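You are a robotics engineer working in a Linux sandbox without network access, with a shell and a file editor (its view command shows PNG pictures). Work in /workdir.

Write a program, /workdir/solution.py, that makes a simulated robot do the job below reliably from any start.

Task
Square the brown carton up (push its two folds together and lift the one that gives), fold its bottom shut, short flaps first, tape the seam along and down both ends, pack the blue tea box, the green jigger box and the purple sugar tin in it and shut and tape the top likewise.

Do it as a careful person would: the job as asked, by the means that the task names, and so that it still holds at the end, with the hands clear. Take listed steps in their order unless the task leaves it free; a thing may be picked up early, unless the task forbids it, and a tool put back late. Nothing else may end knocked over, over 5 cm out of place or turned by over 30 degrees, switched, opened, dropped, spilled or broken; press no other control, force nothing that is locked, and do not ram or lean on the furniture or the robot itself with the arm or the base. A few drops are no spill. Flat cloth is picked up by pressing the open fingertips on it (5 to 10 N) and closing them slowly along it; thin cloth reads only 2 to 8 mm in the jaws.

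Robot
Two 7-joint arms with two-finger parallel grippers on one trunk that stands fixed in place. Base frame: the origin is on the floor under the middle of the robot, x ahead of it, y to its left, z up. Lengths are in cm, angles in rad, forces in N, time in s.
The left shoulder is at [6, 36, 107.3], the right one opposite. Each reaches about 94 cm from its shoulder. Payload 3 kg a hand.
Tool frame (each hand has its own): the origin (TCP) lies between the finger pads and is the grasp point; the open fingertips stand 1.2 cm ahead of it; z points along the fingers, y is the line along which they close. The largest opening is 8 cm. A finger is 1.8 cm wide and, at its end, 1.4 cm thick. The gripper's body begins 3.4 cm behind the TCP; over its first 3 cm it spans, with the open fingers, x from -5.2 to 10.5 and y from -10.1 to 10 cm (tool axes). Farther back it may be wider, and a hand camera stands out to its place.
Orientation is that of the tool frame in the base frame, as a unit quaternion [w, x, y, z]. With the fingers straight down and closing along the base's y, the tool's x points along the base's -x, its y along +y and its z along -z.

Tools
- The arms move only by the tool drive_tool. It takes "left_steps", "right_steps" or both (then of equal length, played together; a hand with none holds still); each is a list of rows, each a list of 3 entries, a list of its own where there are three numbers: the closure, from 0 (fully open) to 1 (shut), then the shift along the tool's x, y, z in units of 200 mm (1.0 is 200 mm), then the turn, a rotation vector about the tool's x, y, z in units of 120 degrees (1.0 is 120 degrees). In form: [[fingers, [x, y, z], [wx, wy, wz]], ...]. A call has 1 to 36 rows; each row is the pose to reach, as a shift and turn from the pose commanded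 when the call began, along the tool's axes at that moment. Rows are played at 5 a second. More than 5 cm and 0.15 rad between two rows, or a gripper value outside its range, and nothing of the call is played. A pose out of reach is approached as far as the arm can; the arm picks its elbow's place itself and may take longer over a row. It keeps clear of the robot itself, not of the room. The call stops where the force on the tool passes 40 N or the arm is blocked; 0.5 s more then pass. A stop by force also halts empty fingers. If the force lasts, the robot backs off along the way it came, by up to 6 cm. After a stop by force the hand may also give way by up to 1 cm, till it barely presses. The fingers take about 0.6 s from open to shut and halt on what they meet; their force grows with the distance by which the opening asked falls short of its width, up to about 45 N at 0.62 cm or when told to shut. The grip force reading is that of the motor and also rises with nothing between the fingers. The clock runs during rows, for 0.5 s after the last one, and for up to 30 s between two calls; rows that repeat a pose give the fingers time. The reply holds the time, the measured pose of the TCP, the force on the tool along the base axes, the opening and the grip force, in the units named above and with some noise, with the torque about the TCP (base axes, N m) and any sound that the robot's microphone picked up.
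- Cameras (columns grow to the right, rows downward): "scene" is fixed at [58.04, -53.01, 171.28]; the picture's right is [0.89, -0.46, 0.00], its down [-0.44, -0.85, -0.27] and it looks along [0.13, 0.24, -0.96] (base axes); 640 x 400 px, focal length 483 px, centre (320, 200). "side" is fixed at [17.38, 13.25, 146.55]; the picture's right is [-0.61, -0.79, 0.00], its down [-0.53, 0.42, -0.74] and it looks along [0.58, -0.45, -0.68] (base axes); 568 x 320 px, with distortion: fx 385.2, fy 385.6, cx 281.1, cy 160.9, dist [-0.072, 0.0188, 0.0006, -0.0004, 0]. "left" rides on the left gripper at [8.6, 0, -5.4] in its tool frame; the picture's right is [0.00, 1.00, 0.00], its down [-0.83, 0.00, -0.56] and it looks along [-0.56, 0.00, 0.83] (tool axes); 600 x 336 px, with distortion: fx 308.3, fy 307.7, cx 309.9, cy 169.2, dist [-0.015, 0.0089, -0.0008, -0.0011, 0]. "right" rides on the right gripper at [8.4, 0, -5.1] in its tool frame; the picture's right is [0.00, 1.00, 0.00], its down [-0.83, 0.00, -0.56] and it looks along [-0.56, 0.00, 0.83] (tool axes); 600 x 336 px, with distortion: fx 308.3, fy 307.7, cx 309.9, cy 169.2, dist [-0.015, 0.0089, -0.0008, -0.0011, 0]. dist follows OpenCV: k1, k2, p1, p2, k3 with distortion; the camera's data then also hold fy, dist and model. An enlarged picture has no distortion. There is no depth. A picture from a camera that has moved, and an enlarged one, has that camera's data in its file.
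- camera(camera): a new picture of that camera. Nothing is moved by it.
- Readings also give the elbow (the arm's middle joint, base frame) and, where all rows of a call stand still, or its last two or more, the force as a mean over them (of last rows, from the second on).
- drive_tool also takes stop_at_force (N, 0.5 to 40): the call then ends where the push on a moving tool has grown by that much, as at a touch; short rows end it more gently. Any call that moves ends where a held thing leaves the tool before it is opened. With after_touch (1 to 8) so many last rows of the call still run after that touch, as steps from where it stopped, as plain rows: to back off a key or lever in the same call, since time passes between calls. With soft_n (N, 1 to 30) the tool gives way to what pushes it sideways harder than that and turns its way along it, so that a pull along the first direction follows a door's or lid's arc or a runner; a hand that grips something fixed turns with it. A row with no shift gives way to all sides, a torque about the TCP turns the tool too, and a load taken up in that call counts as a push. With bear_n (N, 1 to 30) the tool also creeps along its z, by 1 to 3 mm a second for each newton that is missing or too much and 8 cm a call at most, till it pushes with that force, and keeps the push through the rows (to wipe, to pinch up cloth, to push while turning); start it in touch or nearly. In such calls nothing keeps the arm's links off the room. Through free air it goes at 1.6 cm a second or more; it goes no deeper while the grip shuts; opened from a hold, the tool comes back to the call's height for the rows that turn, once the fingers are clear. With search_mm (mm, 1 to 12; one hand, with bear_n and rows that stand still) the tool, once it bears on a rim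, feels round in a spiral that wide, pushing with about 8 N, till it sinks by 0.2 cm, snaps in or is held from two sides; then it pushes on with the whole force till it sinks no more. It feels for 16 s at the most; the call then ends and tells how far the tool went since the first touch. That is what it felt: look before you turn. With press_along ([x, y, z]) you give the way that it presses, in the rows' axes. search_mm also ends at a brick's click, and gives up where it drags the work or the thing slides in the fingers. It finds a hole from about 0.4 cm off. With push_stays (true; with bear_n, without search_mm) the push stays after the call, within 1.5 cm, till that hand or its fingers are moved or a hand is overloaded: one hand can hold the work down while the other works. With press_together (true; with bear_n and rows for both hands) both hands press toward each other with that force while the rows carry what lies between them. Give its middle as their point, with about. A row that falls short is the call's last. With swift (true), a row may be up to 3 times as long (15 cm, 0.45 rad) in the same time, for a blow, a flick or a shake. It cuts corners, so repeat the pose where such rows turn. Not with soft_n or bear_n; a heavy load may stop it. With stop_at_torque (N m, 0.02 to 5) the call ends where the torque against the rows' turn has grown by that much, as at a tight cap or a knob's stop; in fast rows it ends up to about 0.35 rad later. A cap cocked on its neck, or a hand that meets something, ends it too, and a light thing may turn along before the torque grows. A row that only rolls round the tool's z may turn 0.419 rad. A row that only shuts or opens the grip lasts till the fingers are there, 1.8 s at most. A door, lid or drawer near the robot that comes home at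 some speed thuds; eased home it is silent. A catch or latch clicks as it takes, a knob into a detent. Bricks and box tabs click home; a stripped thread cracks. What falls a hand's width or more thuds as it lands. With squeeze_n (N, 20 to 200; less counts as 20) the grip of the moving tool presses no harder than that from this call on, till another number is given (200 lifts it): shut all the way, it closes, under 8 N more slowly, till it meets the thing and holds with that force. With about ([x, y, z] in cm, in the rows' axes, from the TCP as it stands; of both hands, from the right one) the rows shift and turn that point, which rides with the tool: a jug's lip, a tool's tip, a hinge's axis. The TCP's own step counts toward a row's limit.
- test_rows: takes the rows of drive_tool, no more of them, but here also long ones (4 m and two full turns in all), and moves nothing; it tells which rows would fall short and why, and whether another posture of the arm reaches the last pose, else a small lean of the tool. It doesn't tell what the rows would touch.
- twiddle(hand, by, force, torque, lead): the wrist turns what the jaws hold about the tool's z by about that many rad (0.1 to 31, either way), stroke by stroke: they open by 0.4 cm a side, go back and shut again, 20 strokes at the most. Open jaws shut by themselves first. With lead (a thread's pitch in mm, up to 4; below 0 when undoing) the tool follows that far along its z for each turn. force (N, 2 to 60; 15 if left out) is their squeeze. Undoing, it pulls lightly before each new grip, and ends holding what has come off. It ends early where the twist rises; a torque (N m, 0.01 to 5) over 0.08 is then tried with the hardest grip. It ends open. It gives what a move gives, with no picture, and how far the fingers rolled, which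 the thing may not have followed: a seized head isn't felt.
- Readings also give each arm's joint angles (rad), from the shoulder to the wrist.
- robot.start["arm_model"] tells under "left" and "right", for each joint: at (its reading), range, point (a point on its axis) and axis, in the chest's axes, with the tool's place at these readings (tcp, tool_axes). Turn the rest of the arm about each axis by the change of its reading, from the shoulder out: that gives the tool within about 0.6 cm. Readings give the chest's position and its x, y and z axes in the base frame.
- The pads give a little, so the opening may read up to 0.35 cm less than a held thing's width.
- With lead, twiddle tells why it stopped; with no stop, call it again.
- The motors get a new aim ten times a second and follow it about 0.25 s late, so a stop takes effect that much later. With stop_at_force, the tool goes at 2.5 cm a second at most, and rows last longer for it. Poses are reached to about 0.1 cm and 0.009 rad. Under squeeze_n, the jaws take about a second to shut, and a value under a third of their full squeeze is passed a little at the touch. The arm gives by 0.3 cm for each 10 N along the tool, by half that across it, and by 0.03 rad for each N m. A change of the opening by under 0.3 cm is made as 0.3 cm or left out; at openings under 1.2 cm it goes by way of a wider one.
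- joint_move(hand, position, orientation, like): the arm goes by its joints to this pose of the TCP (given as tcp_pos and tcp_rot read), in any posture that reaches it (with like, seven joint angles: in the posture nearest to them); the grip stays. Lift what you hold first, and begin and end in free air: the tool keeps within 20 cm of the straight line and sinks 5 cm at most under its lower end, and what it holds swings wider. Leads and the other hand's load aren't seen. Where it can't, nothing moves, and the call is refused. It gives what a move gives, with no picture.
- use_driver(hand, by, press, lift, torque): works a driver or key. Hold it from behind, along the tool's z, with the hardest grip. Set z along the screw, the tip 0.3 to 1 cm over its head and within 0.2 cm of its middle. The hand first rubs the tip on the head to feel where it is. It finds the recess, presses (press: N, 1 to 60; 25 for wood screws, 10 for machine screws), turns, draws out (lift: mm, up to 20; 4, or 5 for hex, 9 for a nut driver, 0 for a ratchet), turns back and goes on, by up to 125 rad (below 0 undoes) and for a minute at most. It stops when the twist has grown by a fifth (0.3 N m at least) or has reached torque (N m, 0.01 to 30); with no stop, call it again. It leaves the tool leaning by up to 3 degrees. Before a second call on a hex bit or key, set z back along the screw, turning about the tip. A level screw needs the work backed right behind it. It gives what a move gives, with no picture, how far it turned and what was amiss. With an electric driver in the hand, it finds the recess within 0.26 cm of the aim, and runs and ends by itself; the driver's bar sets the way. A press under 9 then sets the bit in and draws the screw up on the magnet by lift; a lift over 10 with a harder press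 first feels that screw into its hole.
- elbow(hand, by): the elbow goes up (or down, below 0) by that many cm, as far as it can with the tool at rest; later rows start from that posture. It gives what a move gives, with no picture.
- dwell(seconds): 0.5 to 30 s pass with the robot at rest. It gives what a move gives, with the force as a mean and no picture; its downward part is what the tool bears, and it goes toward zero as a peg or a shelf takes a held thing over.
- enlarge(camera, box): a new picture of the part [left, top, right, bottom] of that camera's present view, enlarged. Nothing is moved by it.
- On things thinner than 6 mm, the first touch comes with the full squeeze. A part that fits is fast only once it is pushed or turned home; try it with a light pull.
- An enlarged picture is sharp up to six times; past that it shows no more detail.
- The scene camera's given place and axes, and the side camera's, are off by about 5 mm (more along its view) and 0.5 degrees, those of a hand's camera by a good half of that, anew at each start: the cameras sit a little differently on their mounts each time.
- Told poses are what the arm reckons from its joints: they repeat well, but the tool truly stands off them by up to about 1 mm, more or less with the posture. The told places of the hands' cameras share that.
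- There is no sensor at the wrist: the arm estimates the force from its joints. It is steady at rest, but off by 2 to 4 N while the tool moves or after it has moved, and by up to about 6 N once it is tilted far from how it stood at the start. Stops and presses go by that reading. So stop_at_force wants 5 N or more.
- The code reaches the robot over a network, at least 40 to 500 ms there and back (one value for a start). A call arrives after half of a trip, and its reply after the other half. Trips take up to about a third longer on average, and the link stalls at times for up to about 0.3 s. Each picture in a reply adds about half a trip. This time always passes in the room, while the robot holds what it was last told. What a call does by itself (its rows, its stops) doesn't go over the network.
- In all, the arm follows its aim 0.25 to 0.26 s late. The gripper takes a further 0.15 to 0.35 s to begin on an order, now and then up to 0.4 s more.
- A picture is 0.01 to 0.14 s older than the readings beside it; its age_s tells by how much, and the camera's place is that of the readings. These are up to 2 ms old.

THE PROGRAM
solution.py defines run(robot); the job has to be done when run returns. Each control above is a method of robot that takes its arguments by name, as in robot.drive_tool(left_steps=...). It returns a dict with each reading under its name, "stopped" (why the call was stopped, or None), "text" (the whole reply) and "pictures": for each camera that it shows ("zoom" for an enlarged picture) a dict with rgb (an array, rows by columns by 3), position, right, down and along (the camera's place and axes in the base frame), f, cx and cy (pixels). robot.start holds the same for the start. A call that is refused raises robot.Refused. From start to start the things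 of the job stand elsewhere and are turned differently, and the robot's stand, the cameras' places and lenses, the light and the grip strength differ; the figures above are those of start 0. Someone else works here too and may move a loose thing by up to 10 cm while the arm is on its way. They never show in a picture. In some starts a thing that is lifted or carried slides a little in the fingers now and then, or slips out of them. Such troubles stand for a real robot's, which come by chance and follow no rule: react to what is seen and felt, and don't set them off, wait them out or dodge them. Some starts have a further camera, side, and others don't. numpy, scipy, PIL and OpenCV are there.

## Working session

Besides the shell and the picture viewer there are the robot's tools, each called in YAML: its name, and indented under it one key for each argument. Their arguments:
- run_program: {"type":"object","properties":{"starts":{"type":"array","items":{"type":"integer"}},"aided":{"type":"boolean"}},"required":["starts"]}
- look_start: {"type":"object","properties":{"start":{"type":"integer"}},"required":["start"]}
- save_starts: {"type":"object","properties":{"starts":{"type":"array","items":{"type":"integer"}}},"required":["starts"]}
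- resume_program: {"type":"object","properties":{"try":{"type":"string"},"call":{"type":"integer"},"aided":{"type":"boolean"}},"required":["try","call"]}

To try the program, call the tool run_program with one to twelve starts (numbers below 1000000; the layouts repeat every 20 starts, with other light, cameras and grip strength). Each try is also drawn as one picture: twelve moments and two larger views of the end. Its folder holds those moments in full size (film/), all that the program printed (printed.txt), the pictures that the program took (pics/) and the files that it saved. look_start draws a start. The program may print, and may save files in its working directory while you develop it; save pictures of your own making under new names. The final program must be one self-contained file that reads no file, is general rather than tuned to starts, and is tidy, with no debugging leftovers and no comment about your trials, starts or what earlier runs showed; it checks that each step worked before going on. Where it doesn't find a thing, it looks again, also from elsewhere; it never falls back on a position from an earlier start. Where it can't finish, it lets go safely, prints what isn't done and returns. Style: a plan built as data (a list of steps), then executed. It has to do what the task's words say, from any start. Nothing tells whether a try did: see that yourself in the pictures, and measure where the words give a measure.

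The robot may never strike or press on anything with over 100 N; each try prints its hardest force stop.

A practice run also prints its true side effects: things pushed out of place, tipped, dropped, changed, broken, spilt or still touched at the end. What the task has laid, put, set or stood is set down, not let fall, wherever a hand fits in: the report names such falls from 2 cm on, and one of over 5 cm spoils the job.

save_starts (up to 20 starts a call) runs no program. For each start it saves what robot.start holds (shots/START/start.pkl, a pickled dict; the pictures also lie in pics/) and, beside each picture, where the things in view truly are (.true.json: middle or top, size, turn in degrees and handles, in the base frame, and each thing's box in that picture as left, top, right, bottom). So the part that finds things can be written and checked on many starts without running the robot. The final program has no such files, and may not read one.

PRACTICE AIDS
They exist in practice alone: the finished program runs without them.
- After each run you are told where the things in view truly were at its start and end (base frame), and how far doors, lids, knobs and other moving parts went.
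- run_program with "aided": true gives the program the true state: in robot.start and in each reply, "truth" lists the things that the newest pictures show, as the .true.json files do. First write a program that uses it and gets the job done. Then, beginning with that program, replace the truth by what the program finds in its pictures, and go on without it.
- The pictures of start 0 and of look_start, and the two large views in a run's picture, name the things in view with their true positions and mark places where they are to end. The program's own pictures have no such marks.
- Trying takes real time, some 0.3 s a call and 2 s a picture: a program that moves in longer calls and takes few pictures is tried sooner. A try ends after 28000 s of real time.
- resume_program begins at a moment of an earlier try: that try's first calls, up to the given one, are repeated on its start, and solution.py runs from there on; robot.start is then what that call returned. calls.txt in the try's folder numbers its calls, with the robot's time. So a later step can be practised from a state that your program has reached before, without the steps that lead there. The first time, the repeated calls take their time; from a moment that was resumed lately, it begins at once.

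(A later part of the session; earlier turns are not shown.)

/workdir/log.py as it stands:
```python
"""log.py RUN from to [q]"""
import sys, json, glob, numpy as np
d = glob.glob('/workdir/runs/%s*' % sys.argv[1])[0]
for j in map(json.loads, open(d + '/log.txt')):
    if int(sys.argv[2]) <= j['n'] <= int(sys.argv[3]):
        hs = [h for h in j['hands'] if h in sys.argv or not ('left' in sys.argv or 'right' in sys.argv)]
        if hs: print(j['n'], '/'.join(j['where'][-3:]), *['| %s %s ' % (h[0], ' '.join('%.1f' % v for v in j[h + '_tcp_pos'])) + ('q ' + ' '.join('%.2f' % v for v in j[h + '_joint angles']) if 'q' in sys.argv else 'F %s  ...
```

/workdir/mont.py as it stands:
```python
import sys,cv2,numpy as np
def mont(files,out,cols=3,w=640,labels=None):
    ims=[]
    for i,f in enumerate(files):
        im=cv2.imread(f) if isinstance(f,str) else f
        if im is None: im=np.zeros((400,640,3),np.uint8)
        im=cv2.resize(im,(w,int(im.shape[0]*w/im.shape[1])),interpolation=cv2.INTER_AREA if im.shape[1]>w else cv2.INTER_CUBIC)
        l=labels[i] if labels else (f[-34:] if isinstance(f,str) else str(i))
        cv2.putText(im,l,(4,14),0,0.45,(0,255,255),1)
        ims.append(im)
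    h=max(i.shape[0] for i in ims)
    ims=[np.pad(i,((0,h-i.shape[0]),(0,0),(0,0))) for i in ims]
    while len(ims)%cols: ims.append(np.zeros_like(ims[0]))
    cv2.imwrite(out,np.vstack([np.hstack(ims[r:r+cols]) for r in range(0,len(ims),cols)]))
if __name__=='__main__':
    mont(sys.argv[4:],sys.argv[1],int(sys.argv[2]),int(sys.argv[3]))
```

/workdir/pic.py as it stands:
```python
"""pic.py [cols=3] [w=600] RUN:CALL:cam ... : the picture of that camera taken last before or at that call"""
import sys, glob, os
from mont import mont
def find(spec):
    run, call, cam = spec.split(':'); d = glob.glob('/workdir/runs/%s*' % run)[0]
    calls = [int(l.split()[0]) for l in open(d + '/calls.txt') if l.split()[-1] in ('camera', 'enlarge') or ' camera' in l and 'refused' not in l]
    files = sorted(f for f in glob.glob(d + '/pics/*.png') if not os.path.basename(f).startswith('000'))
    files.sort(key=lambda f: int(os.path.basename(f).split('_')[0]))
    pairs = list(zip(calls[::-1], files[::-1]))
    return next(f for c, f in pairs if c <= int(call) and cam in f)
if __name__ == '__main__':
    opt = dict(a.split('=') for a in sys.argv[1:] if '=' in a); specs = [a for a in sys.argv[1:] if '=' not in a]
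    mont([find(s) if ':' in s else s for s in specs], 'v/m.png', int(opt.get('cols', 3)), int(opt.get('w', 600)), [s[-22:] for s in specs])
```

run_program:
  starts: [161,162,163,164,167,168,169,170,172,173,174,176]

```text
start 161: the program ran to its end; ended at 1020 s after 669 calls; force stops 0; side effects: none; picture: runs/088_start161/film.png
truly, at the start (base frame, cm): brown carton middle [72.6, -27.7, 74.2], turned -95.0 degrees; blue tea box middle [85.3, 4.4, 76.1], turned 180.0 degrees; brown carton inside top [68.1, -27.3, 80.8], turned -95.0 degrees; green jigger box middle [80.6, -7.7, 76.1], turned 87.0 degrees; purple sugar tin middle [57.9, -9.8, 76.0], turned 96.0 degrees; brown carton back bottom flap middle [63.0, -39.8, 75.0], turned to 0.0 degrees (shut 90.0, open 0.0); brown carton right bottom flap middle [63.1, -42.9, 74.4], turned to -0.0 degrees (shut 90.0, open 0.0); brown carton front bottom flap middle [64.2, -26.9, 74.2], turned to 0.0 degrees (shut 90.0, open 0.0); brown carton left bottom flap middle [64.9, -23.9, 74.8], turned to 0.0 degrees (shut 90.0, open 0.0); brown carton back wall middle [71.4, -40.6, 75.0], turned to 178.0 degrees (shut 90.0, open 0.0); brown carton right wall middle [71.1, -43.6, 74.4], turned to 2.0 degrees (shut 90.0, open 0.0); brown carton left wall middle [72.9, -24.7, 74.8], turned to 2.0 degrees (shut 90.0, open 0.0); brown carton back top flap middle [79.7, -41.4, 75.0], turned to 0.0 degrees (shut 90.0, open 0.0); brown carton front top flap middle [80.9, -28.5, 74.2], turned to 0.0 degrees (shut 90.0, open 0.0); brown carton left top flap middle [80.8, -25.4, 74.8], turned to 0.0 degrees (shut 90.0, open 0.0)
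truly, at the end (base frame, cm): brown carton middle [65.3, -15.7, 79.2], turned 160.0 degrees
truly, parts that move: brown carton back bottom flap turns from 90 (shut) to 0 (open) degrees: 0 at the start, 0 to 90.4 on the way, 90 at the end; brown carton right bottom flap turns from 90 (shut) to 0 (open) degrees: -0 at the start, -0 to 148.6 on the way, 89.7 at the end; brown carton front bottom flap turns from 90 (shut) to 0 (open) degrees: 0 at the start, -0.2 to 90.4 on the way, 90 at the end; brown carton left bottom flap turns from 90 (shut) to 0 (open) degrees: 0 at the start, 0 to 148.4 on the way, 89.7 at the end; brown carton back wall turns from 90 (shut) to 0 (open) degrees: 178 at the start, 45 to 178 on the way, 92.9 at the end; brown carton right wall turns from 90 (shut) to 0 (open) degrees: 2 at the start, 2 to 135 on the way, 87.1 at the end; brown carton left wall turns from 90 (shut) to 0 (open) degrees: 2 at the start, 2 to 135 on the way, 87.1 at the end; brown carton back top flap turns from 90 (shut) to 0 (open) degrees: 0 at the start, -124.3 to 90.4 on the way, 90.3 at the end
ALL DONE t=1020
carton 67.04 -9.3 -21.6

start 162: the program ran to its end; ended at 1026 s after 639 calls; force stops 0; side effects: purple sugar tin was let fall 2 cm into its place; picture: runs/088_start162/film.png
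truly, at the start (base frame, cm): brown carton middle [67.5, -24.5, 74.2], turned -83.0 degrees; blue tea box middle [86.3, 6.5, 76.1], turned -134.0 degrees; brown carton inside top [63.0, -25.0, 80.8], turned -83.0 degrees; green jigger box middle [74.1, 1.0, 76.1], turned -15.0 degrees; purple sugar tin middle [88.2, -6.2, 76.0], turned -175.0 degrees; brown carton back bottom flap middle [60.6, -38.3, 75.0], turned to 0.0 degrees (shut 90.0, open 0.0); brown carton front bottom flap middle [59.1, -25.4, 74.2], turned to 0.0 degrees (shut 90.0, open 0.0); brown carton left bottom flap middle [59.2, -22.4, 74.8], turned to 0.0 degrees (shut 90.0, open 0.0); brown carton back wall middle [68.9, -37.4, 75.0], turned to 178.0 degrees (shut 90.0, open 0.0); brown carton right wall middle [69.3, -40.4, 74.4], turned to 2.0 degrees (shut 90.0, open 0.0); brown carton left wall middle [67.1, -21.5, 74.8], turned to 2.0 degrees (shut 90.0, open 0.0); brown carton back top flap middle [77.3, -36.4, 75.0], turned to 0.0 degrees (shut 90.0, open 0.0); brown carton front top flap middle [75.8, -23.5, 74.2], turned to 0.0 degrees (shut 90.0, open 0.0); brown carton left top flap middle [75.1, -20.6, 74.8], turned to 0.0 degrees (shut 90.0, open 0.0)
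truly, at the end (base frame, cm): brown carton middle [65.0, -15.3, 79.2], turned 161.0 degrees
truly, parts that move: brown carton back bottom flap turns from 90 (shut) to 0 (open) degrees: 0 at the start, 0 to 90.4 on the way, 90 at the end; brown carton front bottom flap turns from 90 (shut) to 0 (open) degrees: 0 at the start, -0.3 to 90.4 on the way, 90 at the end; brown carton left bottom flap turns from 90 (shut) to 0 (open) degrees: 0 at the start, 0 to 148.8 on the way, 89.7 at the end; brown carton back wall turns from 90 (shut) to 0 (open) degrees: 178 at the start, 45 to 178 on the way, 92.9 at the end; brown carton right wall turns from 90 (shut) to 0 (open) degrees: 2 at the start, 2 to 135 on the way, 87.1 at the end; brown carton left wall turns from 90 (shut) to 0 (open) degrees: 2 at the start, 2 to 135 on the way, 87.1 at the end; brown carton back top flap turns from 90 (shut) to 0 (open) degrees: 0 at the start, -129.4 to 90.4 on the way, 90.3 at the end; brown carton front top flap turns from 90 (shut) to 0 (open) degrees: 0 at the start, -130.3 to 90.5 on the way, 90.3 at the end
ALL DONE t=1025
carton 66.59 -8.79 -20.3

start 163: the program ran to its end; ended at 970 s after 630 calls; force stops 0; side effects: none; picture: runs/088_start163/film.png
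truly, at the start (base frame, cm): brown carton middle [78.3, -17.6, 74.2], turned -119.0 degrees; blue tea box middle [59.2, -7.5, 76.1], turned -88.0 degrees; brown carton inside top [74.4, -15.4, 80.8], turned -119.0 degrees; green jigger box middle [66.6, 7.4, 76.1], turned 47.0 degrees; purple sugar tin middle [77.0, 0.7, 76.0], turned -156.0 degrees; brown carton right bottom flap middle [63.6, -27.6, 74.4], turned to -0.0 degrees (shut 90.0, open 0.0); brown carton back bottom flap middle [64.7, -24.8, 75.0], turned to 0.0 degrees (shut 90.0, open 0.0); brown carton right wall middle [70.5, -31.6, 74.4], turned to 2.0 degrees (shut 90.0, open 0.0); brown carton back wall middle [72.0, -28.9, 75.0], turned to 178.0 degrees (shut 90.0, open 0.0); brown carton right top flap middle [77.5, -35.4, 74.4], turned to -0.0 degrees (shut 90.0, open 0.0); brown carton back top flap middle [79.3, -33.0, 75.0], turned to 0.0 degrees (shut 90.0, open 0.0); brown carton front bottom flap middle [71.0, -13.5, 74.2], turned to 0.0 degrees (shut 90.0, open 0.0); brown carton left bottom flap middle [72.8, -11.0, 74.8], turned to 0.0 degrees (shut 90.0, open 0.0); brown carton left wall middle [79.8, -14.9, 74.8], turned to 2.0 degrees (shut 90.0, open 0.0); teal tape gun middle [75.0, -60.1, 76.9], turned 10.0 degrees; brown carton front top flap middle [85.7, -21.6, 74.2], turned to 0.0 degrees (shut 90.0, open 0.0)
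truly, at the end (base frame, cm): brown carton middle [64.7, -15.7, 79.2], turned 160.0 degrees
truly, parts that move: brown carton right bottom flap turns from 90 (shut) to 0 (open) degrees: -0 at the start, -0 to 151 on the way, 89.6 at the end; brown carton back bottom flap turns from 90 (shut) to 0 (open) degrees: 0 at the start, 0 to 90.4 on the way, 90 at the end; brown carton right wall turns from 90 (shut) to 0 (open) degrees: 2 at the start, 2 to 135 on the way, 87.1 at the end; brown carton back wall turns from 90 (shut) to 0 (open) degrees: 178 at the start, 45 to 178 on the way, 92.9 at the end; brown carton right top flap turns from 90 (shut) to 0 (open) degrees: -0 at the start, -104.2 to 140.6 on the way, 90 at the end; brown carton back top flap turns from 90 (shut) to 0 (open) degrees: 0 at the start, -125.3 to 90.4 on the way, 90.4 at the end; brown carton front bottom flap turns from 90 (shut) to 0 (open) degrees: 0 at the start, -0.4 to 90.4 on the way, 90 at the end; brown carton left bottom flap turns from 90 (shut) to 0 (open) degrees: 0 at the start, 0 to 149.6 on the way, 89.7 at the end
ALL DONE t=969
carton 66.7 -8.98 -19.2

start 164: the program ran to its end; ended at 1171 s after 620 calls; force stops 0; side effects: purple sugar tin was let fall 2 cm into its place; picture: runs/088_start164/film.png
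truly, at the start (base frame, cm): brown carton middle [78.0, -22.6, 74.2], turned -117.0 degrees; blue tea box middle [64.0, 3.1, 76.1], turned -93.0 degrees; brown carton inside top [74.0, -20.6, 80.8], turned -117.0 degrees; green jigger box middle [76.9, 7.6, 76.1], turned -71.0 degrees; purple sugar tin middle [87.8, 2.7, 76.0], turned -83.0 degrees; brown carton back bottom flap middle [64.7, -30.5, 75.0], turned to 0.0 degrees (shut 90.0, open 0.0); brown carton back wall middle [72.2, -34.2, 75.0], turned to 178.0 degrees (shut 90.0, open 0.0); brown carton back top flap middle [79.7, -38.0, 75.0], turned to 0.0 degrees (shut 90.0, open 0.0); brown carton front bottom flap middle [70.5, -18.8, 74.2], turned to 0.0 degrees (shut 90.0, open 0.0); brown carton left bottom flap middle [72.2, -16.3, 74.8], turned to 0.0 degrees (shut 90.0, open 0.0); teal tape gun middle [75.0, -60.1, 76.9], turned 10.0 degrees; brown carton left wall middle [79.4, -19.9, 74.8], turned to 2.0 degrees (shut 90.0, open 0.0)
truly, at the end (base frame, cm): brown carton middle [64.6, -15.6, 79.2], turned 159.0 degrees; brown carton inside top [66.9, -9.3, 74.8], turned 159.0 degrees
truly, parts that move: brown carton back bottom flap turns from 90 (shut) to 0 (open) degrees: 0 at the start, 0 to 90.4 on the way, 90 at the end; brown carton back wall turns from 90 (shut) to 0 (open) degrees: 178 at the start, 45 to 178 on the way, 92.9 at the end; brown carton back top flap turns from 90 (shut) to 0 (open) degrees: 0 at the start, -124.1 to 90.4 on the way, 90.4 at the end; brown carton front bottom flap turns from 90 (shut) to 0 (open) degrees: 0 at the start, -0.1 to 90.4 on the way, 90 at the end; brown carton left bottom flap turns from 90 (shut) to 0 (open) degrees: 0 at the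 start, 0 to 147.8 on the way, 89.7 at the end; brown carton left wall turns from 90 (shut) to 0 (open) degrees: 2 at the start, 2 to 135 on the way, 87.1 at the end; brown carton right bottom flap turns from 90 (shut) to 0 (open) degrees: -0 at the start, -0 to 151 on the way, 89.7 at the end; brown carton right wall turns from 90 (shut) to 0 (open) degrees: 2 at the start, 2 to 135 on the way, 87.1 at the end
ALL DONE t=1168
carton 66.18 -9.39 -21.0

start 167: the program ran to its end; ended at 592 s after 390 calls; force stops 2, the hardest at 40 N; side effects: none; picture: runs/088_start167/film.png
truly, at the start (base frame, cm): brown carton middle [65.2, -26.4, 74.2], turned -83.0 degrees; blue tea box middle [75.6, -5.7, 76.1], turned 95.0 degrees; brown carton inside top [60.8, -27.0, 80.8], turned -83.0 degrees; green jigger box middle [76.8, 15.2, 76.1], turned 19.0 degrees; purple sugar tin middle [66.3, 5.7, 76.0], turned 94.0 degrees; brown carton left bottom flap middle [56.9, -24.5, 74.8], turned to 0.0 degrees (shut 90.0, open 0.0); brown carton front bottom flap middle [56.9, -27.5, 74.2], turned to 0.0 degrees (shut 90.0, open 0.0); brown carton back bottom flap middle [58.6, -40.4, 75.0], turned to 0.0 degrees (shut 90.0, open 0.0); brown carton left wall middle [64.9, -23.4, 74.8], turned to 2.0 degrees (shut 90.0, open 0.0); brown carton right bottom flap middle [59.4, -43.3, 74.4], turned to -0.0 degrees (shut 90.0, open 0.0); brown carton back wall middle [66.9, -39.3, 75.0], turned to 178.0 degrees (shut 90.0, open 0.0); brown carton right wall middle [67.3, -42.3, 74.4], turned to 2.0 degrees (shut 90.0, open 0.0); brown carton left top flap middle [72.8, -22.4, 74.8], turned to 0.0 degrees (shut 90.0, open 0.0); brown carton front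 top flap middle [73.6, -25.3, 74.2], turned to 0.0 degrees (shut 90.0, open 0.0); brown carton back top flap middle [75.2, -38.2, 75.0], turned to 0.0 degrees (shut 90.0, open 0.0); brown carton right top flap middle [75.2, -41.2, 74.4], turned to -0.0 degrees (shut 90.0, open 0.0)
truly, at the end (base frame, cm): brown carton middle [75.7, -18.2, 79.2], turned 162.0 degrees; blue tea box middle [79.9, 25.3, 76.1], turned 90.0 degrees; brown carton inside top [77.7, -11.8, 74.8], turned 162.0 degrees; green jigger box middle [60.0, 25.6, 76.1], turned 90.0 degrees; purple sugar tin middle [70.0, 25.4, 76.0], turned -176.0 degrees; brown carton right top flap middle [65.8, -8.2, 86.2], turned to -46.2 degrees (shut 90.0, open 0.0); brown carton left top flap middle [86.5, -14.6, 87.2], turned to 1.3 degrees (shut 90.0, open 0.0); brown carton front top flap middle [74.7, -21.3, 85.0], turned to -77.7 degrees (shut 90.0, open 0.0); brown carton right wall middle [68.1, -8.8, 79.2], turned to 87.0 degrees (shut 90.0, open 0.0); brown carton back top flap middle [80.1, -2.2, 85.1], turned to -75.4 degrees (shut 90.0, open 0.0); brown carton back wall middle [79.1, -5.2, 79.2], turned to 93.0 degrees (shut 90.0, open 0.0); brown carton left wall middle [86.6, -14.6, 79.2], turned to 87.0 degrees (shut 90.0, open 0.0); brown carton right bottom flap middle [71.4, -9.6, 74.6], turned to 89.9 degrees (shut 90.0, open 0.0); brown carton front bottom flap middle [76.7, -15.0, 74.2], turned to 90.2 degrees (shut 90.0, open 0.0); brown carton back bottom flap middle [78.1, -8.4, 74.2], turned to 90.3 degrees (shut 90.0, open 0.0); brown carton left bottom flap middle [83.4, -13.8, 74.6], turned to 89.9 degrees (shut 90.0, open 0.0)
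truly, parts that move: brown carton left bottom flap turns from 90 (shut) to 0 (open) degrees: 0 at the start, 0 to 149.5 on the way, 89.9 at the end; brown carton front bottom flap turns from 90 (shut) to 0 (open) degrees: 0 at the start, -0.3 to 90.4 on the way, 90.2 at the end; brown carton back bottom flap turns from 90 (shut) to 0 (open) degrees: 0 at the start, 0 to 90.4 on the way, 90.3 at the end; brown carton left wall turns from 90 (shut) to 0 (open) degrees: 2 at the start, 2 to 135 on the way, 87 at the end; brown carton right bottom flap turns from 90 (shut) to 0 (open) degrees: -0 at the start, -0 to 149.4 on the way, 89.9 at the end; brown carton back wall turns from 90 (shut) to 0 (open) degrees: 178 at the start, 45 to 178 on the way, 93 at the end; brown carton right wall turns from 90 (shut) to 0 (open) degrees: 2 at the start, 2 to 135 on the way, 87 at the end; brown carton left top flap turns from 90 (shut) to 0 (open) degrees: 0 at the start, -1.1 to 1.3 on the way, 1.3 at the end
step 12 call 348 ['splay_flaps', 'both', 'play', 'need']
bend the top's short flaps out: a move was stopped: stopped in row 23 (right hand): the force on the tool passed its limit at 40 N (the readings are from after the stop); the commanded pose is now the measured one
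step 12 call 364 ['splay_flaps', 'both', 'play', 'need']
bend the top's short flaps out: a move was stopped: stopped in row 21 (right hand): the force on the tool passed its limit at 40 N (the readings are from after the stop); the commanded pose is now the measured one
letting go: an arm fell short of its aim
step 12 call 372 ['approach', 'travel', 'play', 'need']
bend the top's short flaps out: an arm fell short of its aim
letting go: an arm fell short of its aim
step 12 call 375 ['approach', 'travel', 'play', 'need']
bend the top's short flaps out: an arm fell short of its aim
letting go: an arm fell short of its aim
step 12 call 383 ['splay_flaps', 'come_down', 'play', 'need']
bend the top's short flaps out: an arm fell short of its aim
letting go: an arm fell short of its aim
step 12 call 385 ['approach', 'travel', 'play', 'need']
bend the top's short flaps out: an arm fell short of its aim
letting go: an arm fell short of its aim
step 12 call 387 ['approach', 'travel', 'play', 'need']
bend the top's short flaps out: an arm fell short of its aim
letting go: an arm fell short of its aim
step 12 call 389 ['approach', 'travel', 'play', 'need']
bend the top's short flaps out: an arm fell short of its aim
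letting go: an arm fell short of its aim
GAVE UP at 12
carton 76.97 -11.75 -16.0

start 168: the program ran to its end; ended at 1043 s after 709 calls; force stops 0; side effects: purple sugar tin was let fall 2 cm into its place; picture: runs/088_start168/film.png
truly, at the start (base frame, cm): brown carton middle [76.7, -31.5, 74.2], turned -109.0 degrees; blue tea box middle [60.1, 6.9, 76.1], turned 59.0 degrees; brown carton inside top [72.5, -30.0, 80.8], turned -109.0 degrees; green jigger box middle [87.5, 4.1, 76.1], turned -60.0 degrees; purple sugar tin middle [73.9, -13.9, 76.0], turned 4.0 degrees; brown carton back bottom flap middle [64.5, -41.0, 75.0], turned to 0.0 degrees (shut 90.0, open 0.0); brown carton right bottom flap middle [63.9, -44.0, 74.4], turned to -0.0 degrees (shut 90.0, open 0.0); brown carton front bottom flap middle [68.8, -28.7, 74.2], turned to 0.0 degrees (shut 90.0, open 0.0); brown carton left bottom flap middle [70.2, -26.0, 74.8], turned to 0.0 degrees (shut 90.0, open 0.0); brown carton back wall middle [72.4, -43.7, 75.0], turned to 178.0 degrees (shut 90.0, open 0.0); brown carton left wall middle [77.7, -28.6, 74.8], turned to 2.0 degrees (shut 90.0, open 0.0); brown carton back top flap middle [80.4, -46.5, 75.0], turned to 0.0 degrees (shut 90.0, open 0.0)
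truly, at the end (base frame, cm): brown carton middle [63.6, -15.1, 79.2], turned 157.0 degrees; brown carton right top flap middle [60.2, -6.2, 83.9], turned to 90.6 degrees (shut 90.0, open 0.0)
truly, parts that move: brown carton back bottom flap turns from 90 (shut) to 0 (open) degrees: 0 at the start, 0 to 90.4 on the way, 90 at the end; brown carton right bottom flap turns from 90 (shut) to 0 (open) degrees: -0 at the start, -0 to 149.4 on the way, 89.6 at the end; brown carton front bottom flap turns from 90 (shut) to 0 (open) degrees: 0 at the start, -0.5 to 90.4 on the way, 90 at the end; brown carton left bottom flap turns from 90 (shut) to 0 (open) degrees: 0 at the start, 0 to 149.6 on the way, 89.6 at the end; brown carton back wall turns from 90 (shut) to 0 (open) degrees: 178 at the start, 45 to 178 on the way, 92.9 at the end; brown carton left wall turns from 90 (shut) to 0 (open) degrees: 2 at the start, 2 to 135 on the way, 87.1 at the end; brown carton back top flap turns from 90 (shut) to 0 (open) degrees: 0 at the start, -128.6 to 90.4 on the way, 90.4 at the end; brown carton left top flap turns from 90 (shut) to 0 (open) degrees: 0 at the start, -108.1 to 159.4 on the way, 96.6 at the end
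step 7 call 236 ['tape_seam', 'take_gun', 'play', 'need']
tape the bottom: a move was stopped: stopped in row 20 (right hand): the held thing left the tool; the commanded pose is now the measured one
step 7 call 258 ['tape_seam', 'take_gun', 'play', 'need']
tape the bottom: a move was stopped: stopped in row 19 (right hand): the held thing left the tool; the commanded pose is now the measured one
ALL DONE t=1042
carton 65.81 -8.51 -23.4

start 169: the program ran to its end; ended at 948 s after 635 calls; force stops 0; side effects: none; picture: runs/088_start169/film.png
truly, at the start (base frame, cm): brown carton middle [70.1, -34.7, 74.2], turned -49.0 degrees; blue tea box middle [68.4, -9.8, 76.1], turned -13.0 degrees; brown carton inside top [66.7, -37.6, 80.8], turned -49.0 degrees; green jigger box middle [67.5, -0.2, 76.1], turned -151.0 degrees; purple sugar tin middle [82.3, -6.5, 76.0], turned -106.0 degrees; brown carton left bottom flap middle [62.1, -37.6, 74.8], turned to 0.0 degrees (shut 90.0, open 0.0); brown carton front bottom flap middle [63.7, -40.2, 74.2], turned to 0.0 degrees (shut 90.0, open 0.0); brown carton left wall middle [68.1, -32.4, 74.8], turned to 2.0 degrees (shut 90.0, open 0.0); brown carton left top flap middle [74.2, -27.2, 74.8], turned to 0.0 degrees (shut 90.0, open 0.0); brown carton back bottom flap middle [72.2, -50.0, 75.0], turned to 0.0 degrees (shut 90.0, open 0.0); brown carton front top flap middle [76.4, -29.2, 74.2], turned to 0.0 degrees (shut 90.0, open 0.0)
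truly, at the end (base frame, cm): brown carton middle [64.2, -15.1, 79.2], turned 160.0 degrees; brown carton right top flap middle [60.2, -6.5, 83.9], turned to 90.0 degrees (shut 90.0, open 0.0)
truly, parts that move: brown carton left bottom flap turns from 90 (shut) to 0 (open) degrees: 0 at the start, 0 to 149.6 on the way, 89.6 at the end; brown carton front bottom flap turns from 90 (shut) to 0 (open) degrees: 0 at the start, 0 to 90.4 on the way, 90 at the end; brown carton left wall turns from 90 (shut) to 0 (open) degrees: 2 at the start, 2 to 135 on the way, 87 at the end; brown carton left top flap turns from 90 (shut) to 0 (open) degrees: 0 at the start, -107.7 to 151.7 on the way, 91.8 at the end; brown carton back bottom flap turns from 90 (shut) to 0 (open) degrees: 0 at the start, 0 to 90.4 on the way, 90 at the end; brown carton front top flap turns from 90 (shut) to 0 (open) degrees: 0 at the start, -129.8 to 90.4 on the way, 90.3 at the end; brown carton back top flap turns from 90 (shut) to 0 (open) degrees: 0 at the start, -127.1 to 90.4 on the way, 90.3 at the end; brown carton back wall turns from 90 (shut) to 0 (open) degrees: 178 at the start, 45 to 178 on the way, 93 at the end
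ALL DONE t=948
carton 65.8 -8.77 -20.4

start 170: the program ran to its end; ended at 1215 s after 802 calls; force stops 0; side effects: none; picture: runs/088_start170/film.png
truly, at the start (base frame, cm): blue tea box middle [60.3, -14.8, 76.1], turned -72.0 degrees; brown carton inside top [71.8, -26.7, 80.8], turned -120.0 degrees; green jigger box middle [61.2, 5.9, 76.1], turned 152.0 degrees; purple sugar tin middle [71.8, 0.6, 76.0], turned -59.0 degrees; brown carton back bottom flap middle [61.9, -36.0, 75.0], turned to 0.0 degrees (shut 90.0, open 0.0); brown carton right bottom flap middle [60.8, -38.8, 74.4], turned to -0.0 degrees (shut 90.0, open 0.0); brown carton back wall middle [69.2, -40.2, 75.0], turned to 178.0 degrees (shut 90.0, open 0.0); brown carton right wall middle [67.7, -42.8, 74.4], turned to 2.0 degrees (shut 90.0, open 0.0); brown carton front bottom flap middle [68.3, -24.7, 74.2], turned to 0.0 degrees (shut 90.0, open 0.0); brown carton left bottom flap middle [70.2, -22.3, 74.8], turned to 0.0 degrees (shut 90.0, open 0.0)
truly, at the end (base frame, cm): brown carton middle [65.0, -15.8, 79.2], turned 160.0 degrees
truly, parts that move: brown carton back bottom flap turns from 90 (shut) to 0 (open) degrees: 0 at the start, 0 to 90.4 on the way, 90 at the end; brown carton right bottom flap turns from 90 (shut) to 0 (open) degrees: -0 at the start, -0 to 149.5 on the way, 89.6 at the end; brown carton back wall turns from 90 (shut) to 0 (open) degrees: 178 at the start, 45 to 178 on the way, 92.9 at the end; brown carton right wall turns from 90 (shut) to 0 (open) degrees: 2 at the start, 2 to 135 on the way, 87.1 at the end; brown carton front bottom flap turns from 90 (shut) to 0 (open) degrees: 0 at the start, -0.5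 to 90.4 on the way, 90 at the end; brown carton left bottom flap turns from 90 (shut) to 0 (open) degrees: 0 at the start, 0 to 149.6 on the way, 89.7 at the end; brown carton back top flap turns from 90 (shut) to 0 (open) degrees: 0 at the start, -125.7 to 90.4 on the way, 90.4 at the end; brown carton right top flap turns from 90 (shut) to 0 (open) degrees: -0 at the start, -104.8 to 140.6 on the way, 90 at the end
step 14 call 423 ['approach', 'rise', 'play', 'need']
pack the green jigger box: a move was stopped: stopped in row 4 (left hand): the held thing left the tool; the commanded pose is now the measured one
letting go: the green jigger box is not in the fingers
step 19 call 673 ['put_gun_back', 'take_gun', 'play', 'need']
put the tape gun back again: a move was stopped: stopped in row 31 (right hand): the held thing left the tool; the commanded pose is now the measured one
step 19 call 747 ['put_gun_back', 'take_gun', 'play', 'need']
put the tape gun back again: a move was stopped: stopped in row 10 (right hand): the held thing left the tool; the commanded pose is now the measured one
step 19 call 769 ['put_gun_back', 'take_gun', 'play', 'need']
put the tape gun back again: a move was stopped: stopped in row 11 (right hand): the held thing left the tool; the commanded pose is now the measured one
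ALL DONE t=1214
carton 66.9 -9.27 -19.7

start 172: the program ran to its end; ended at 1267 s after 741 calls; force stops 0; side effects: purple sugar tin was let fall 2 cm into its place; picture: runs/088_start172/film.png
truly, at the start (base frame, cm): brown carton middle [69.0, -30.1, 74.2], turned -67.0 degrees; blue tea box middle [68.3, 6.9, 76.1], turned -61.0 degrees; brown carton inside top [64.9, -31.8, 80.8], turned -67.0 degrees; green jigger box middle [66.3, -5.2, 76.1], turned 23.0 degrees; purple sugar tin middle [79.6, -5.4, 76.0], turned -138.0 degrees; brown carton left bottom flap middle [60.5, -30.4, 74.8], turned to 0.0 degrees (shut 90.0, open 0.0); brown carton front bottom flap middle [61.3, -33.3, 74.2], turned to 0.0 degrees (shut 90.0, open 0.0); brown carton left wall middle [67.8, -27.3, 74.8], turned to 2.0 degrees (shut 90.0, open 0.0); brown carton back bottom flap middle [66.4, -45.3, 75.0], turned to 0.0 degrees (shut 90.0, open 0.0); brown carton left top flap middle [75.2, -24.1, 74.8], turned to 0.0 degrees (shut 90.0, open 0.0); brown carton back wall middle [74.1, -42.0, 75.0], turned to 178.0 degrees (shut 90.0, open 0.0)
truly, at the end (base frame, cm): brown carton middle [64.9, -16.0, 79.2], turned 161.0 degrees
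truly, parts that move: brown carton left bottom flap turns from 90 (shut) to 0 (open) degrees: 0 at the start, 0 to 148.2 on the way, 89.7 at the end; brown carton front bottom flap turns from 90 (shut) to 0 (open) degrees: 0 at the start, -0.2 to 90.4 on the way, 90 at the end; brown carton left wall turns from 90 (shut) to 0 (open) degrees: 2 at the start, 2 to 135 on the way, 87.1 at the end; brown carton back bottom flap turns from 90 (shut) to 0 (open) degrees: 0 at the start, 0 to 90.4 on the way, 90 at the end; brown carton left top flap turns from 90 (shut) to 0 (open) degrees: 0 at the start, -105.6 to 155.9 on the way, 94.4 at the end; brown carton back wall turns from 90 (shut) to 0 (open) degrees: 178 at the start, 45 to 178 on the way, 92.9 at the end; brown carton right bottom flap turns from 90 (shut) to 0 (open) degrees: -0 at the start, -0 to 150.2 on the way, 89.7 at the end; brown carton front top flap turns from 90 (shut) to 0 (open) degrees: 0 at the start, -130.2 to 90.5 on the way, 90.4 at the end
step 7 call 298 ['tape_seam', 'need']
tape the bottom: the tape has a gap
ALL DONE t=1266
carton 66.74 -9.66 -20.6

start 173: the program ran to its end; ended at 1143 s after 670 calls; force stops 0; side effects: purple sugar tin was let fall 2 cm into its place; picture: runs/088_start173/film.png
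truly, at the start (base frame, cm): brown carton middle [68.8, -19.4, 74.2], turned -73.0 degrees; blue tea box middle [85.7, -0.5, 76.1], turned 37.0 degrees; brown carton inside top [64.5, -20.7, 80.8], turned -73.0 degrees; green jigger box middle [73.2, 10.2, 76.1], turned -4.0 degrees; purple sugar tin middle [87.5, 18.5, 76.0], turned -33.0 degrees; brown carton back bottom flap middle [64.5, -34.2, 75.0], turned to 0.0 degrees (shut 90.0, open 0.0); brown carton front bottom flap middle [60.8, -21.8, 74.2], turned to 0.0 degrees (shut 90.0, open 0.0); brown carton left bottom flap middle [60.3, -18.8, 74.8], turned to 0.0 degrees (shut 90.0, open 0.0); brown carton back wall middle [72.6, -31.8, 75.0], turned to 178.0 degrees (shut 90.0, open 0.0); brown carton left wall middle [67.9, -16.5, 74.8], turned to 2.0 degrees (shut 90.0, open 0.0); brown carton back top flap middle [80.6, -29.3, 75.0], turned to 0.0 degrees (shut 90.0, open 0.0); brown carton left top flap middle [75.5, -14.1, 74.8], turned to 0.0 degrees (shut 90.0, open 0.0); brown carton front top flap middle [76.8, -16.9, 74.2], turned to 0.0 degrees (shut 90.0, open 0.0)
truly, at the end (base frame, cm): brown carton middle [64.7, -15.8, 79.2], turned 161.0 degrees
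truly, parts that move: brown carton back bottom flap turns from 90 (shut) to 0 (open) degrees: 0 at the start, 0 to 90.4 on the way, 90 at the end; brown carton front bottom flap turns from 90 (shut) to 0 (open) degrees: 0 at the start, -0.1 to 90.4 on the way, 90 at the end; brown carton left bottom flap turns from 90 (shut) to 0 (open) degrees: 0 at the start, 0 to 147.3 on the way, 89.7 at the end; brown carton back wall turns from 90 (shut) to 0 (open) degrees: 178 at the start, 45 to 178 on the way, 92.9 at the end; brown carton left wall turns from 90 (shut) to 0 (open) degrees: 2 at the start, 2 to 135 on the way, 87.1 at the end; brown carton back top flap turns from 90 (shut) to 0 (open) degrees: 0 at the start, -126.9 to 90.4 on the way, 90.4 at the end; brown carton left top flap turns from 90 (shut) to 0 (open) degrees: 0 at the start, -105.9 to 156.1 on the way, 94.5 at the end; brown carton front top flap turns from 90 (shut) to 0 (open) degrees: 0 at the start, -131.5 to 90.5 on the way, 90.3 at the end
step 18 call 553 ['tape_seam', 'tape_far_end', 'need']
tape the top: the tape gun has slid in the fingers
ALL DONE t=1141
carton 66.35 -9.5 -20.2

start 174: the program ran to its end; ended at 1035 s after 701 calls; force stops 0; side effects: none; picture: runs/088_start174/film.png
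truly, at the start (base frame, cm): brown carton middle [71.0, -32.0, 74.2], turned -111.0 degrees; blue tea box middle [80.7, -2.6, 76.1], turned 165.0 degrees; brown carton inside top [66.8, -30.3, 80.8], turned -111.0 degrees; green jigger box middle [66.5, -1.2, 76.1], turned 180.0 degrees; purple sugar tin middle [68.0, -11.1, 76.0], turned -33.0 degrees; brown carton back bottom flap middle [58.4, -41.0, 75.0], turned to 0.0 degrees (shut 90.0, open 0.0); brown carton right bottom flap middle [57.7, -43.9, 74.4], turned to -0.0 degrees (shut 90.0, open 0.0); brown carton front bottom flap middle [63.2, -28.9, 74.2], turned to 0.0 degrees (shut 90.0, open 0.0); brown carton left bottom flap middle [64.6, -26.2, 74.8], turned to 0.0 degrees (shut 90.0, open 0.0); brown carton back wall middle [66.2, -44.0, 75.0], turned to 178.0 degrees (shut 90.0, open 0.0); brown carton right wall middle [65.1, -46.9, 74.4], turned to 2.0 degrees (shut 90.0, open 0.0); brown carton left wall middle [72.1, -29.1, 74.8], turned to 2.0 degrees (shut 90.0, open 0.0)
truly, at the end (base frame, cm): brown carton middle [63.9, -15.8, 79.2], turned 160.0 degrees; brown carton front top flap middle [65.1, -12.7, 84.3], turned to 90.3 degrees (shut 90.0, open 0.0)
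truly, parts that move: brown carton back bottom flap turns from 90 (shut) to 0 (open) degrees: 0 at the start, 0 to 90.4 on the way, 90 at the end; brown carton right bottom flap turns from 90 (shut) to 0 (open) degrees: -0 at the start, -0 to 149.8 on the way, 89.7 at the end; brown carton front bottom flap turns from 90 (shut) to 0 (open) degrees: 0 at the start, -0.3 to 90.4 on the way, 90 at the end; brown carton left bottom flap turns from 90 (shut) to 0 (open) degrees: 0 at the start, 0 to 149.4 on the way, 89.7 at the end; brown carton back wall turns from 90 (shut) to 0 (open) degrees: 178 at the start, 45 to 178 on the way, 93 at the end; brown carton right wall turns from 90 (shut) to 0 (open) degrees: 2 at the start, 2 to 135 on the way, 87 at the end; brown carton left wall turns from 90 (shut) to 0 (open) degrees: 2 at the start, 2 to 135 on the way, 87 at the end; brown carton right top flap turns from 90 (shut) to 0 (open) degrees: -0 at the start, -107.7 to 140.6 on the way, 90 at the end
step 1 call 34 ['hover', 'rise', 'play', 'need']
set the things aside: a move was stopped: stopped in row 2 (left hand): the held thing left the tool; the commanded pose is now the measured one
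letting go: the blue tea box is not in the fingers
step 1 call 70 ['hover', 'travel', 'play', 'need']
set the things aside: a move was stopped: stopped in row 19 (left hand): the held thing left the tool; the commanded pose is now the measured one
letting go: the purple sugar tin is not in the fingers
step 15 call 498 ['approach', 'rise', 'play', 'need']
pack the purple sugar tin: a move was stopped: stopped in row 4 (left hand): the held thing left the tool; the commanded pose is now the measured one
letting go: the purple sugar tin is not in the fingers
ALL DONE t=1034
carton 65.58 -9.28 -20.4

start 176: the program ran to its end; ended at 934 s after 647 calls; force stops 0; side effects: purple sugar tin was let fall 2 cm into its place; picture: runs/088_start176/film.png
truly, at the start (base frame, cm): brown carton middle [73.8, -15.9, 74.2], turned -82.0 degrees; blue tea box middle [63.9, 11.6, 76.1], turned 11.0 degrees; brown carton inside top [69.4, -16.5, 80.8], turned -82.0 degrees; green jigger box middle [75.2, 1.6, 76.1], turned -7.0 degrees; purple sugar tin middle [74.8, 11.9, 76.0], turned -37.0 degrees; brown carton front bottom flap middle [65.5, -17.0, 74.2], turned to 0.0 degrees (shut 90.0, open 0.0); brown carton left bottom flap middle [65.4, -14.0, 74.8], turned to 0.0 degrees (shut 90.0, open 0.0); brown carton back bottom flap middle [67.3, -29.9, 75.0], turned to 0.0 degrees (shut 90.0, open 0.0); brown carton right bottom flap middle [68.1, -32.8, 74.4], turned to -0.0 degrees (shut 90.0, open 0.0); brown carton left wall middle [73.3, -12.9, 74.8], turned to 2.0 degrees (shut 90.0, open 0.0); brown carton back wall middle [75.6, -28.7, 75.0], turned to 178.0 degrees (shut 90.0, open 0.0); brown carton left top flap middle [81.3, -11.8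, 74.8], turned to 0.0 degrees (shut 90.0, open 0.0); brown carton front top flap middle [82.1, -14.7, 74.2], turned to 0.0 degrees (shut 90.0, open 0.0); brown carton back top flap middle [83.9, -27.6, 75.0], turned to 0.0 degrees (shut 90.0, open 0.0)
truly, at the end (base frame, cm): brown carton middle [65.1, -15.2, 79.2], turned 161.0 degrees
truly, parts that move: brown carton front bottom flap turns from 90 (shut) to 0 (open) degrees: 0 at the start, -0.2 to 90.4 on the way, 90 at the end; brown carton left bottom flap turns from 90 (shut) to 0 (open) degrees: 0 at the start, 0 to 149.7 on the way, 89.7 at the end; brown carton back bottom flap turns from 90 (shut) to 0 (open) degrees: 0 at the start, 0 to 90.4 on the way, 90 at the end; brown carton right bottom flap turns from 90 (shut) to 0 (open) degrees: -0 at the start, -0 to 149 on the way, 89.6 at the end; brown carton left wall turns from 90 (shut) to 0 (open) degrees: 2 at the start, 2 to 135 on the way, 87.2 at the end; brown carton back wall turns from 90 (shut) to 0 (open) degrees: 178 at the start, 45 to 178 on the way, 92.8 at the end; brown carton left top flap turns from 90 (shut) to 0 (open) degrees: 0 at the start, -104.2 to 152 on the way, 91.9 at the end; brown carton front top flap turns from 90 (shut) to 0 (open) degrees: 0 at the start, -129.6 to 90.4 on the way, 90.3 at the end
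step 1 call 52 ['hover', 'travel', 'play', 'need']
set the things aside: a move was stopped: stopped in row 21 (left hand): the held thing left the tool; the commanded pose is now the measured one
letting go: the green jigger box is not in the fingers
ALL DONE t=934
carton 66.86 -8.95 -19.2
```

```bash
cd /workdir; python3 lg2.py 088; grep -h " taped " runs/088*/sight.txt | cut -c1-70; python3 log.py 088_start167 336 372 | cut -c1-190;  python3 log.py 088_start167 344 368 q right | cut -c1-190
```

```text
  #337 taped   [0.10 0.74 0.74 0.75 0.22 0.29 at 66.61 -9.16 -20.6 16.
  #665 taped   [0.14 0.75 0.46 0.53 0.42 0.44 at 67.04 -9.30 -21.6 10.
  #308 taped   [0.73 1.02 0.81 0.86 0.23 0.28 at 66.84 -8.67 -20.4 16.
  #635 taped   [0.78 1.00 0.76 0.78 0.41 0.42 at 66.59 -8.79 -20.3 10.
  #297 taped   [0.33 0.78 0.80 0.81 0.20 0.21 at 67.61 -8.34 -19.9 16.
  #626 taped   [0.68 0.86 0.55 0.63 0.33 0.36 at 66.70 -8.98 -19.2 10.
  #296 taped   [0.58 0.73 0.79 0.82 0.16 0.21 at 66.52 -9.29 -18.7 16.
  #616 taped   [0.58 0.73 0.61 0.67 0.41 0.45 at 66.18 -9.39 -21.0 10.
  #296 taped   [0.65 0.73 0.80 0.82 0.16 0.24 at 66.77 -9.03 -18.2 16.
  #376 taped   [0.53 0.57 0.80 0.81 0.20 0.26 at 66.86 -8.96 -20.7 16.
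  #705 taped   [0.53 0.58 0.74 0.77 0.35 0.37 at 65.81 -8.51 -23.4 10.
  #301 taped   [0.25 0.73 0.78 0.81 0.23 0.28 at 66.56 -9.19 -18.8 16.
  #631 taped   [0.25 0.62 0.65 0.70 0.35 0.40 at 65.80 -8.77 -20.4 10.
  #303 taped   [0.75 0.77 0.70 0.72 0.30 0.31 at 67.61 -8.70 -19.3 16.
  #653 taped   [0.47 0.79 0.45 0.55 0.44 0.47 at 66.90 -9.27 -19.7 10.
  #298 taped   [0.08 0.11 at 67.12 -9.45 -18.9 16.88]    0.0s
  #308 taped   [0.08 0.11 at 67.20 -9.45 -18.4 16.88]    0.0s
  #405 taped   [0.08 0.15 0.74 0.75 0.24 0.27 at 67.41 -9.37 -17.3 16.
  #737 taped   [0.10 0.51 0.47 0.59 0.41 0.46 at 66.74 -9.66 -20.6 10.
  #294 taped   [0.75 0.78 0.85 0.88 0.19 0.22 at 66.52 -9.22 -20.4 16.
  #666 taped   [0.75 0.81 0.70 0.75 0.42 0.44 at 66.35 -9.50 -20.2 10.
  #337 taped   [0.20 0.51 0.82 0.83 0.19 0.22 at 66.44 -9.07 -19.5 16.
  #697 taped   [0.30 0.67 0.67 0.76 0.38 0.42 at 65.58 -9.28 -20.4 10.
  #309 taped   [0.27 0.32 0.84 0.85 0.18 0.22 at 67.00 -9.04 -20.5 16.
  #643 taped   [0.25 0.35 0.80 0.80 0.36 0.38 at 66.86 -8.95 -19.2 10.
340 to/approach/travel | l 56.6 -8.8 95.6 F -0 -2 0 w2.38 | r 72.1 -14.0 95.4 F -1 -0 1 w2.40  
346 splay_flaps/come_down | l 56.9 -9.0 91.8 F 1 1 23 w2.34 | r 72.2 -14.0 90.3 F -1 1 2 w2.40  
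347 splay_flaps | l 51.2 -7.1 84.2 F 0 -2 -0 w2.38 | r 78.7 -15.9 87.1 F -2 -2 8 w2.40  stopped in row 23 (right hand): the force on the t
348 splay_flaps/retracing | l 56.8 -8.9 90.4 F -1 -1 -0 w2.38 | r 72.0 -14.0 90.0 F 1 -1 0 w2.40  
349 let_go/rest/rise | l 56.7 -9.0 101.0 F -0 -0 -2 w2.38 | r 72.1 -14.1 100.7 F -1 -1 -2 w2.40  
350 let_go/rest/travel | l 45.9 30.0 106.0 F 0 -2 -1 w2.38 | r 44.0 -46.1 105.8 F 0 -1 0 w2.40  
352 to/approach/travel | l 56.7 -9.0 95.5 F -0 -2 0 w2.38 | r 72.0 -14.1 95.2 F -1 -2 -2 w2.40  
357 to/approach/travel | l 63.5 -10.6 95.6 F -1 -1 0 w2.38 | r 78.9 -15.5 95.3 F 0 1 -0 w2.40  
362 splay_flaps/come_down | l 63.6 -10.7 90.5 F 0 -2 0 w2.38 | r 78.9 -15.5 90.0 F -0 -1 -0 w2.40  
363 splay_flaps | l 59.4 -9.3 85.5 F 1 -1 0 w2.38 | r 84.2 -17.0 87.0 F -0 -1 0 w2.40  stopped in row 21 (right hand): the force on the t
364 splay_flaps/retracing | l 63.0 -10.5 90.5 F -0 -1 -0 w2.38 | r 78.9 -15.5 90.2 F -0 -0 2 w2.40  
365 let_go/rest/rise | l 63.0 -10.5 91.3 F -0 -1 -0 w2.38 | r 78.9 -15.5 93.8 F -1 -0 -0 w2.40  
366 to/approach/rise | l 63.0 -10.5 93.9 F -1 -2 0 w2.38 | r 79.0 -15.5 95.5 F -0 0 -1 w2.40  
367 to/approach/travel | l 63.4 -10.6 93.8 F -1 -1 -0 w2.38 | r 79.0 -15.4 95.5 F 1 -1 -2 w2.40  
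372 to/approach/travel | l 63.9 -10.8 93.8 F -1 -2 -0 w2.38 | r 79.3 -15.8 95.4 F -2 1 0 w2.40  
346 splay_flaps/come_down | r 72.2 -14.0 90.3 q 0.08 0.71 0.29 1.49 -0.14 1.06 -2.43  
347 splay_flaps | r 78.7 -15.9 87.1 q 0.10 0.89 0.24 1.25 -0.22 1.01 -2.46  stopped in row 23 (right hand): the force on the t
348 splay_flaps/retracing | r 72.0 -14.0 90.0 q 0.07 0.71 0.31 1.49 -0.15 1.06 -2.43  
349 let_go/rest/rise | r 72.1 -14.1 100.7 q 0.05 0.60 0.34 1.40 -0.13 1.27 -2.44  
350 let_go/rest/travel | r 44.0 -46.1 105.8 q -0.29 -0.46 0.02 2.57 0.02 1.04 -0.27  
352 to/approach/travel | r 72.0 -14.1 95.2 q 0.08 0.65 0.29 1.45 -0.12 1.17 -2.45  
357 to/approach/travel | r 78.9 -15.5 95.3 q 0.11 0.91 0.27 0.98 -0.15 1.36 -2.52  
362 splay_flaps/come_down | r 78.9 -15.5 90.0 q 0.11 0.96 0.26 1.04 -0.16 1.26 -2.51  
363 splay_flaps | r 84.2 -17.0 87.0 q 0.22 1.33 0.05 0.43 -0.03 1.40 -2.61  stopped in row 21 (right hand): the force on the t
364 splay_flaps/retracing | r 78.9 -15.5 90.2 q 0.22 0.95 0.07 1.03 0.00 1.26 -2.58  
365 let_go/rest/rise | r 78.9 -15.5 93.8 q 0.22 0.91 0.07 1.00 -0.00 1.33 -2.57  
366 to/approach/rise | r 79.0 -15.5 95.5 q 0.22 0.90 0.07 0.97 -0.00 1.36 -2.57  
367 to/approach/travel | r 79.0 -15.4 95.5 q 0.22 0.90 0.08 0.99 0.00 1.35 -2.57  
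```

View /workdir/v/m.png

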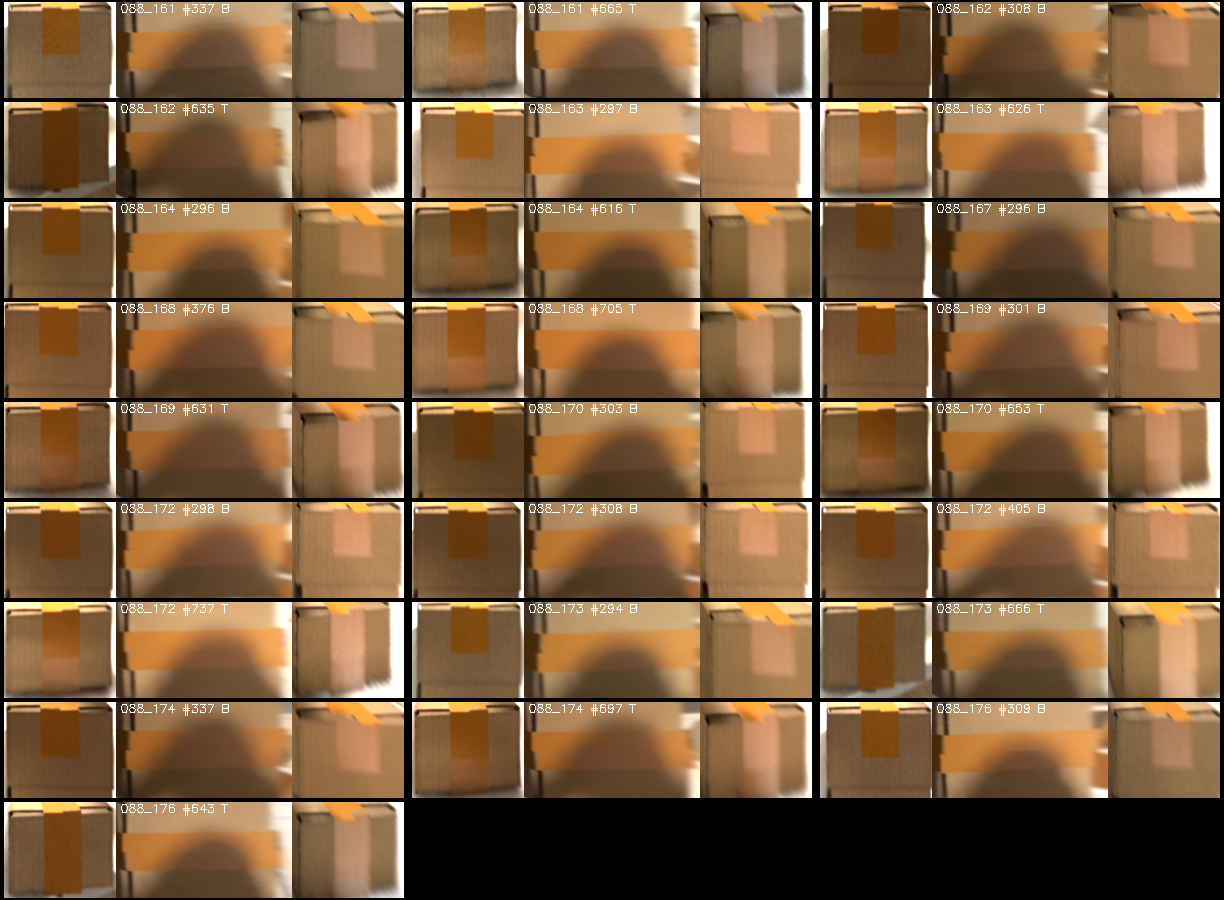

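```bash
cd /workdir && sed -n '/^9 bring/,$p' runs/088_start167/sight.txt | cut -c1-150 | head -24; python3 pic.py 088_start167:345:scene 088_start167:345:left 088_start167:345:right 088_start167:356:scene 088_start167:356:left 088_start167:356:right cols=3 w=520
```

```text
9 bring the carton within easy reach (call 300, t=443)
  #304 carton  (66.83, -9.00, -17.8 deg) [0.92 0.97]    0.2s
10 turn the carton over (call 304, t=443)
  #311 carton  (66.90, -8.94, -17.3 deg) [0.90 0.97]    0.2s
  #322 carton  (65.40, -8.34, -19.5 deg) [0.94 0.95]    0.2s
  #322 carton  (65.22, -8.43, -19.3 deg) [0.94 0.95]    0.6s
  #322 prefers   [-0.07 1343.54]    0.0s
  #322 carton  (65.40, -8.34, -19.5 deg) [0.94 0.95]    0.2s
11 bend the top's long flaps out (call 322, t=485)
  #329 carton  (65.44, -8.46, -18.9 deg) [0.95 0.82]    0.2s
  #339 carton  (65.45, -8.59, -18.4 deg) [0.92 0.87]    0.2s
  #339 prefers   [0.41 3385.73]    0.0s
  #339 prefers   [0.70 2877.92]    0.0s
  #339 carton  (65.45, -8.59, -18.4 deg) [0.92 0.87]    0.2s
12 bend the top's short flaps out (call 339, t=519)
  #345 carton  (65.51, -8.66, -18.2 deg) [0.92 0.81]    0.2s
  TROUBLE 348 Trouble('a move was stopped: stopped in row 23 (right hand): the force on the tool passed its limit at 40 N (the readings are from after
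  #356 carton  (72.31, -10.16, -17.2 deg) [0.93 0.82]    0.6s
  #361 carton  (72.33, -10.22, -17.2 deg) [0.92 0.84]    0.1s
  TROUBLE 364 Trouble('a move was stopped: stopped in row 21 (right hand): the force on the tool passed its limit at 40 N (the readings are from after
  #371 carton  (76.97, -11.72, -16.2 deg) [0.93 0.84]    0.5s
  TROUBLE 372 Trouble('an arm fell short of its aim') ['splay_flaps', 'come_down', 'close_in_on_carton', 'close_in', 'to', 'approach', 'travel', 'play
  TROUBLE 375 Trouble('an arm fell short of its aim') ['splay_flaps', 'come_down', 'close_in_on_carton', 'close_in', 'to', 'approach', 'travel', 'play
  #382 carton  (76.97, -11.75, -16.0 deg) [0.94 0.77]    0.1s
```

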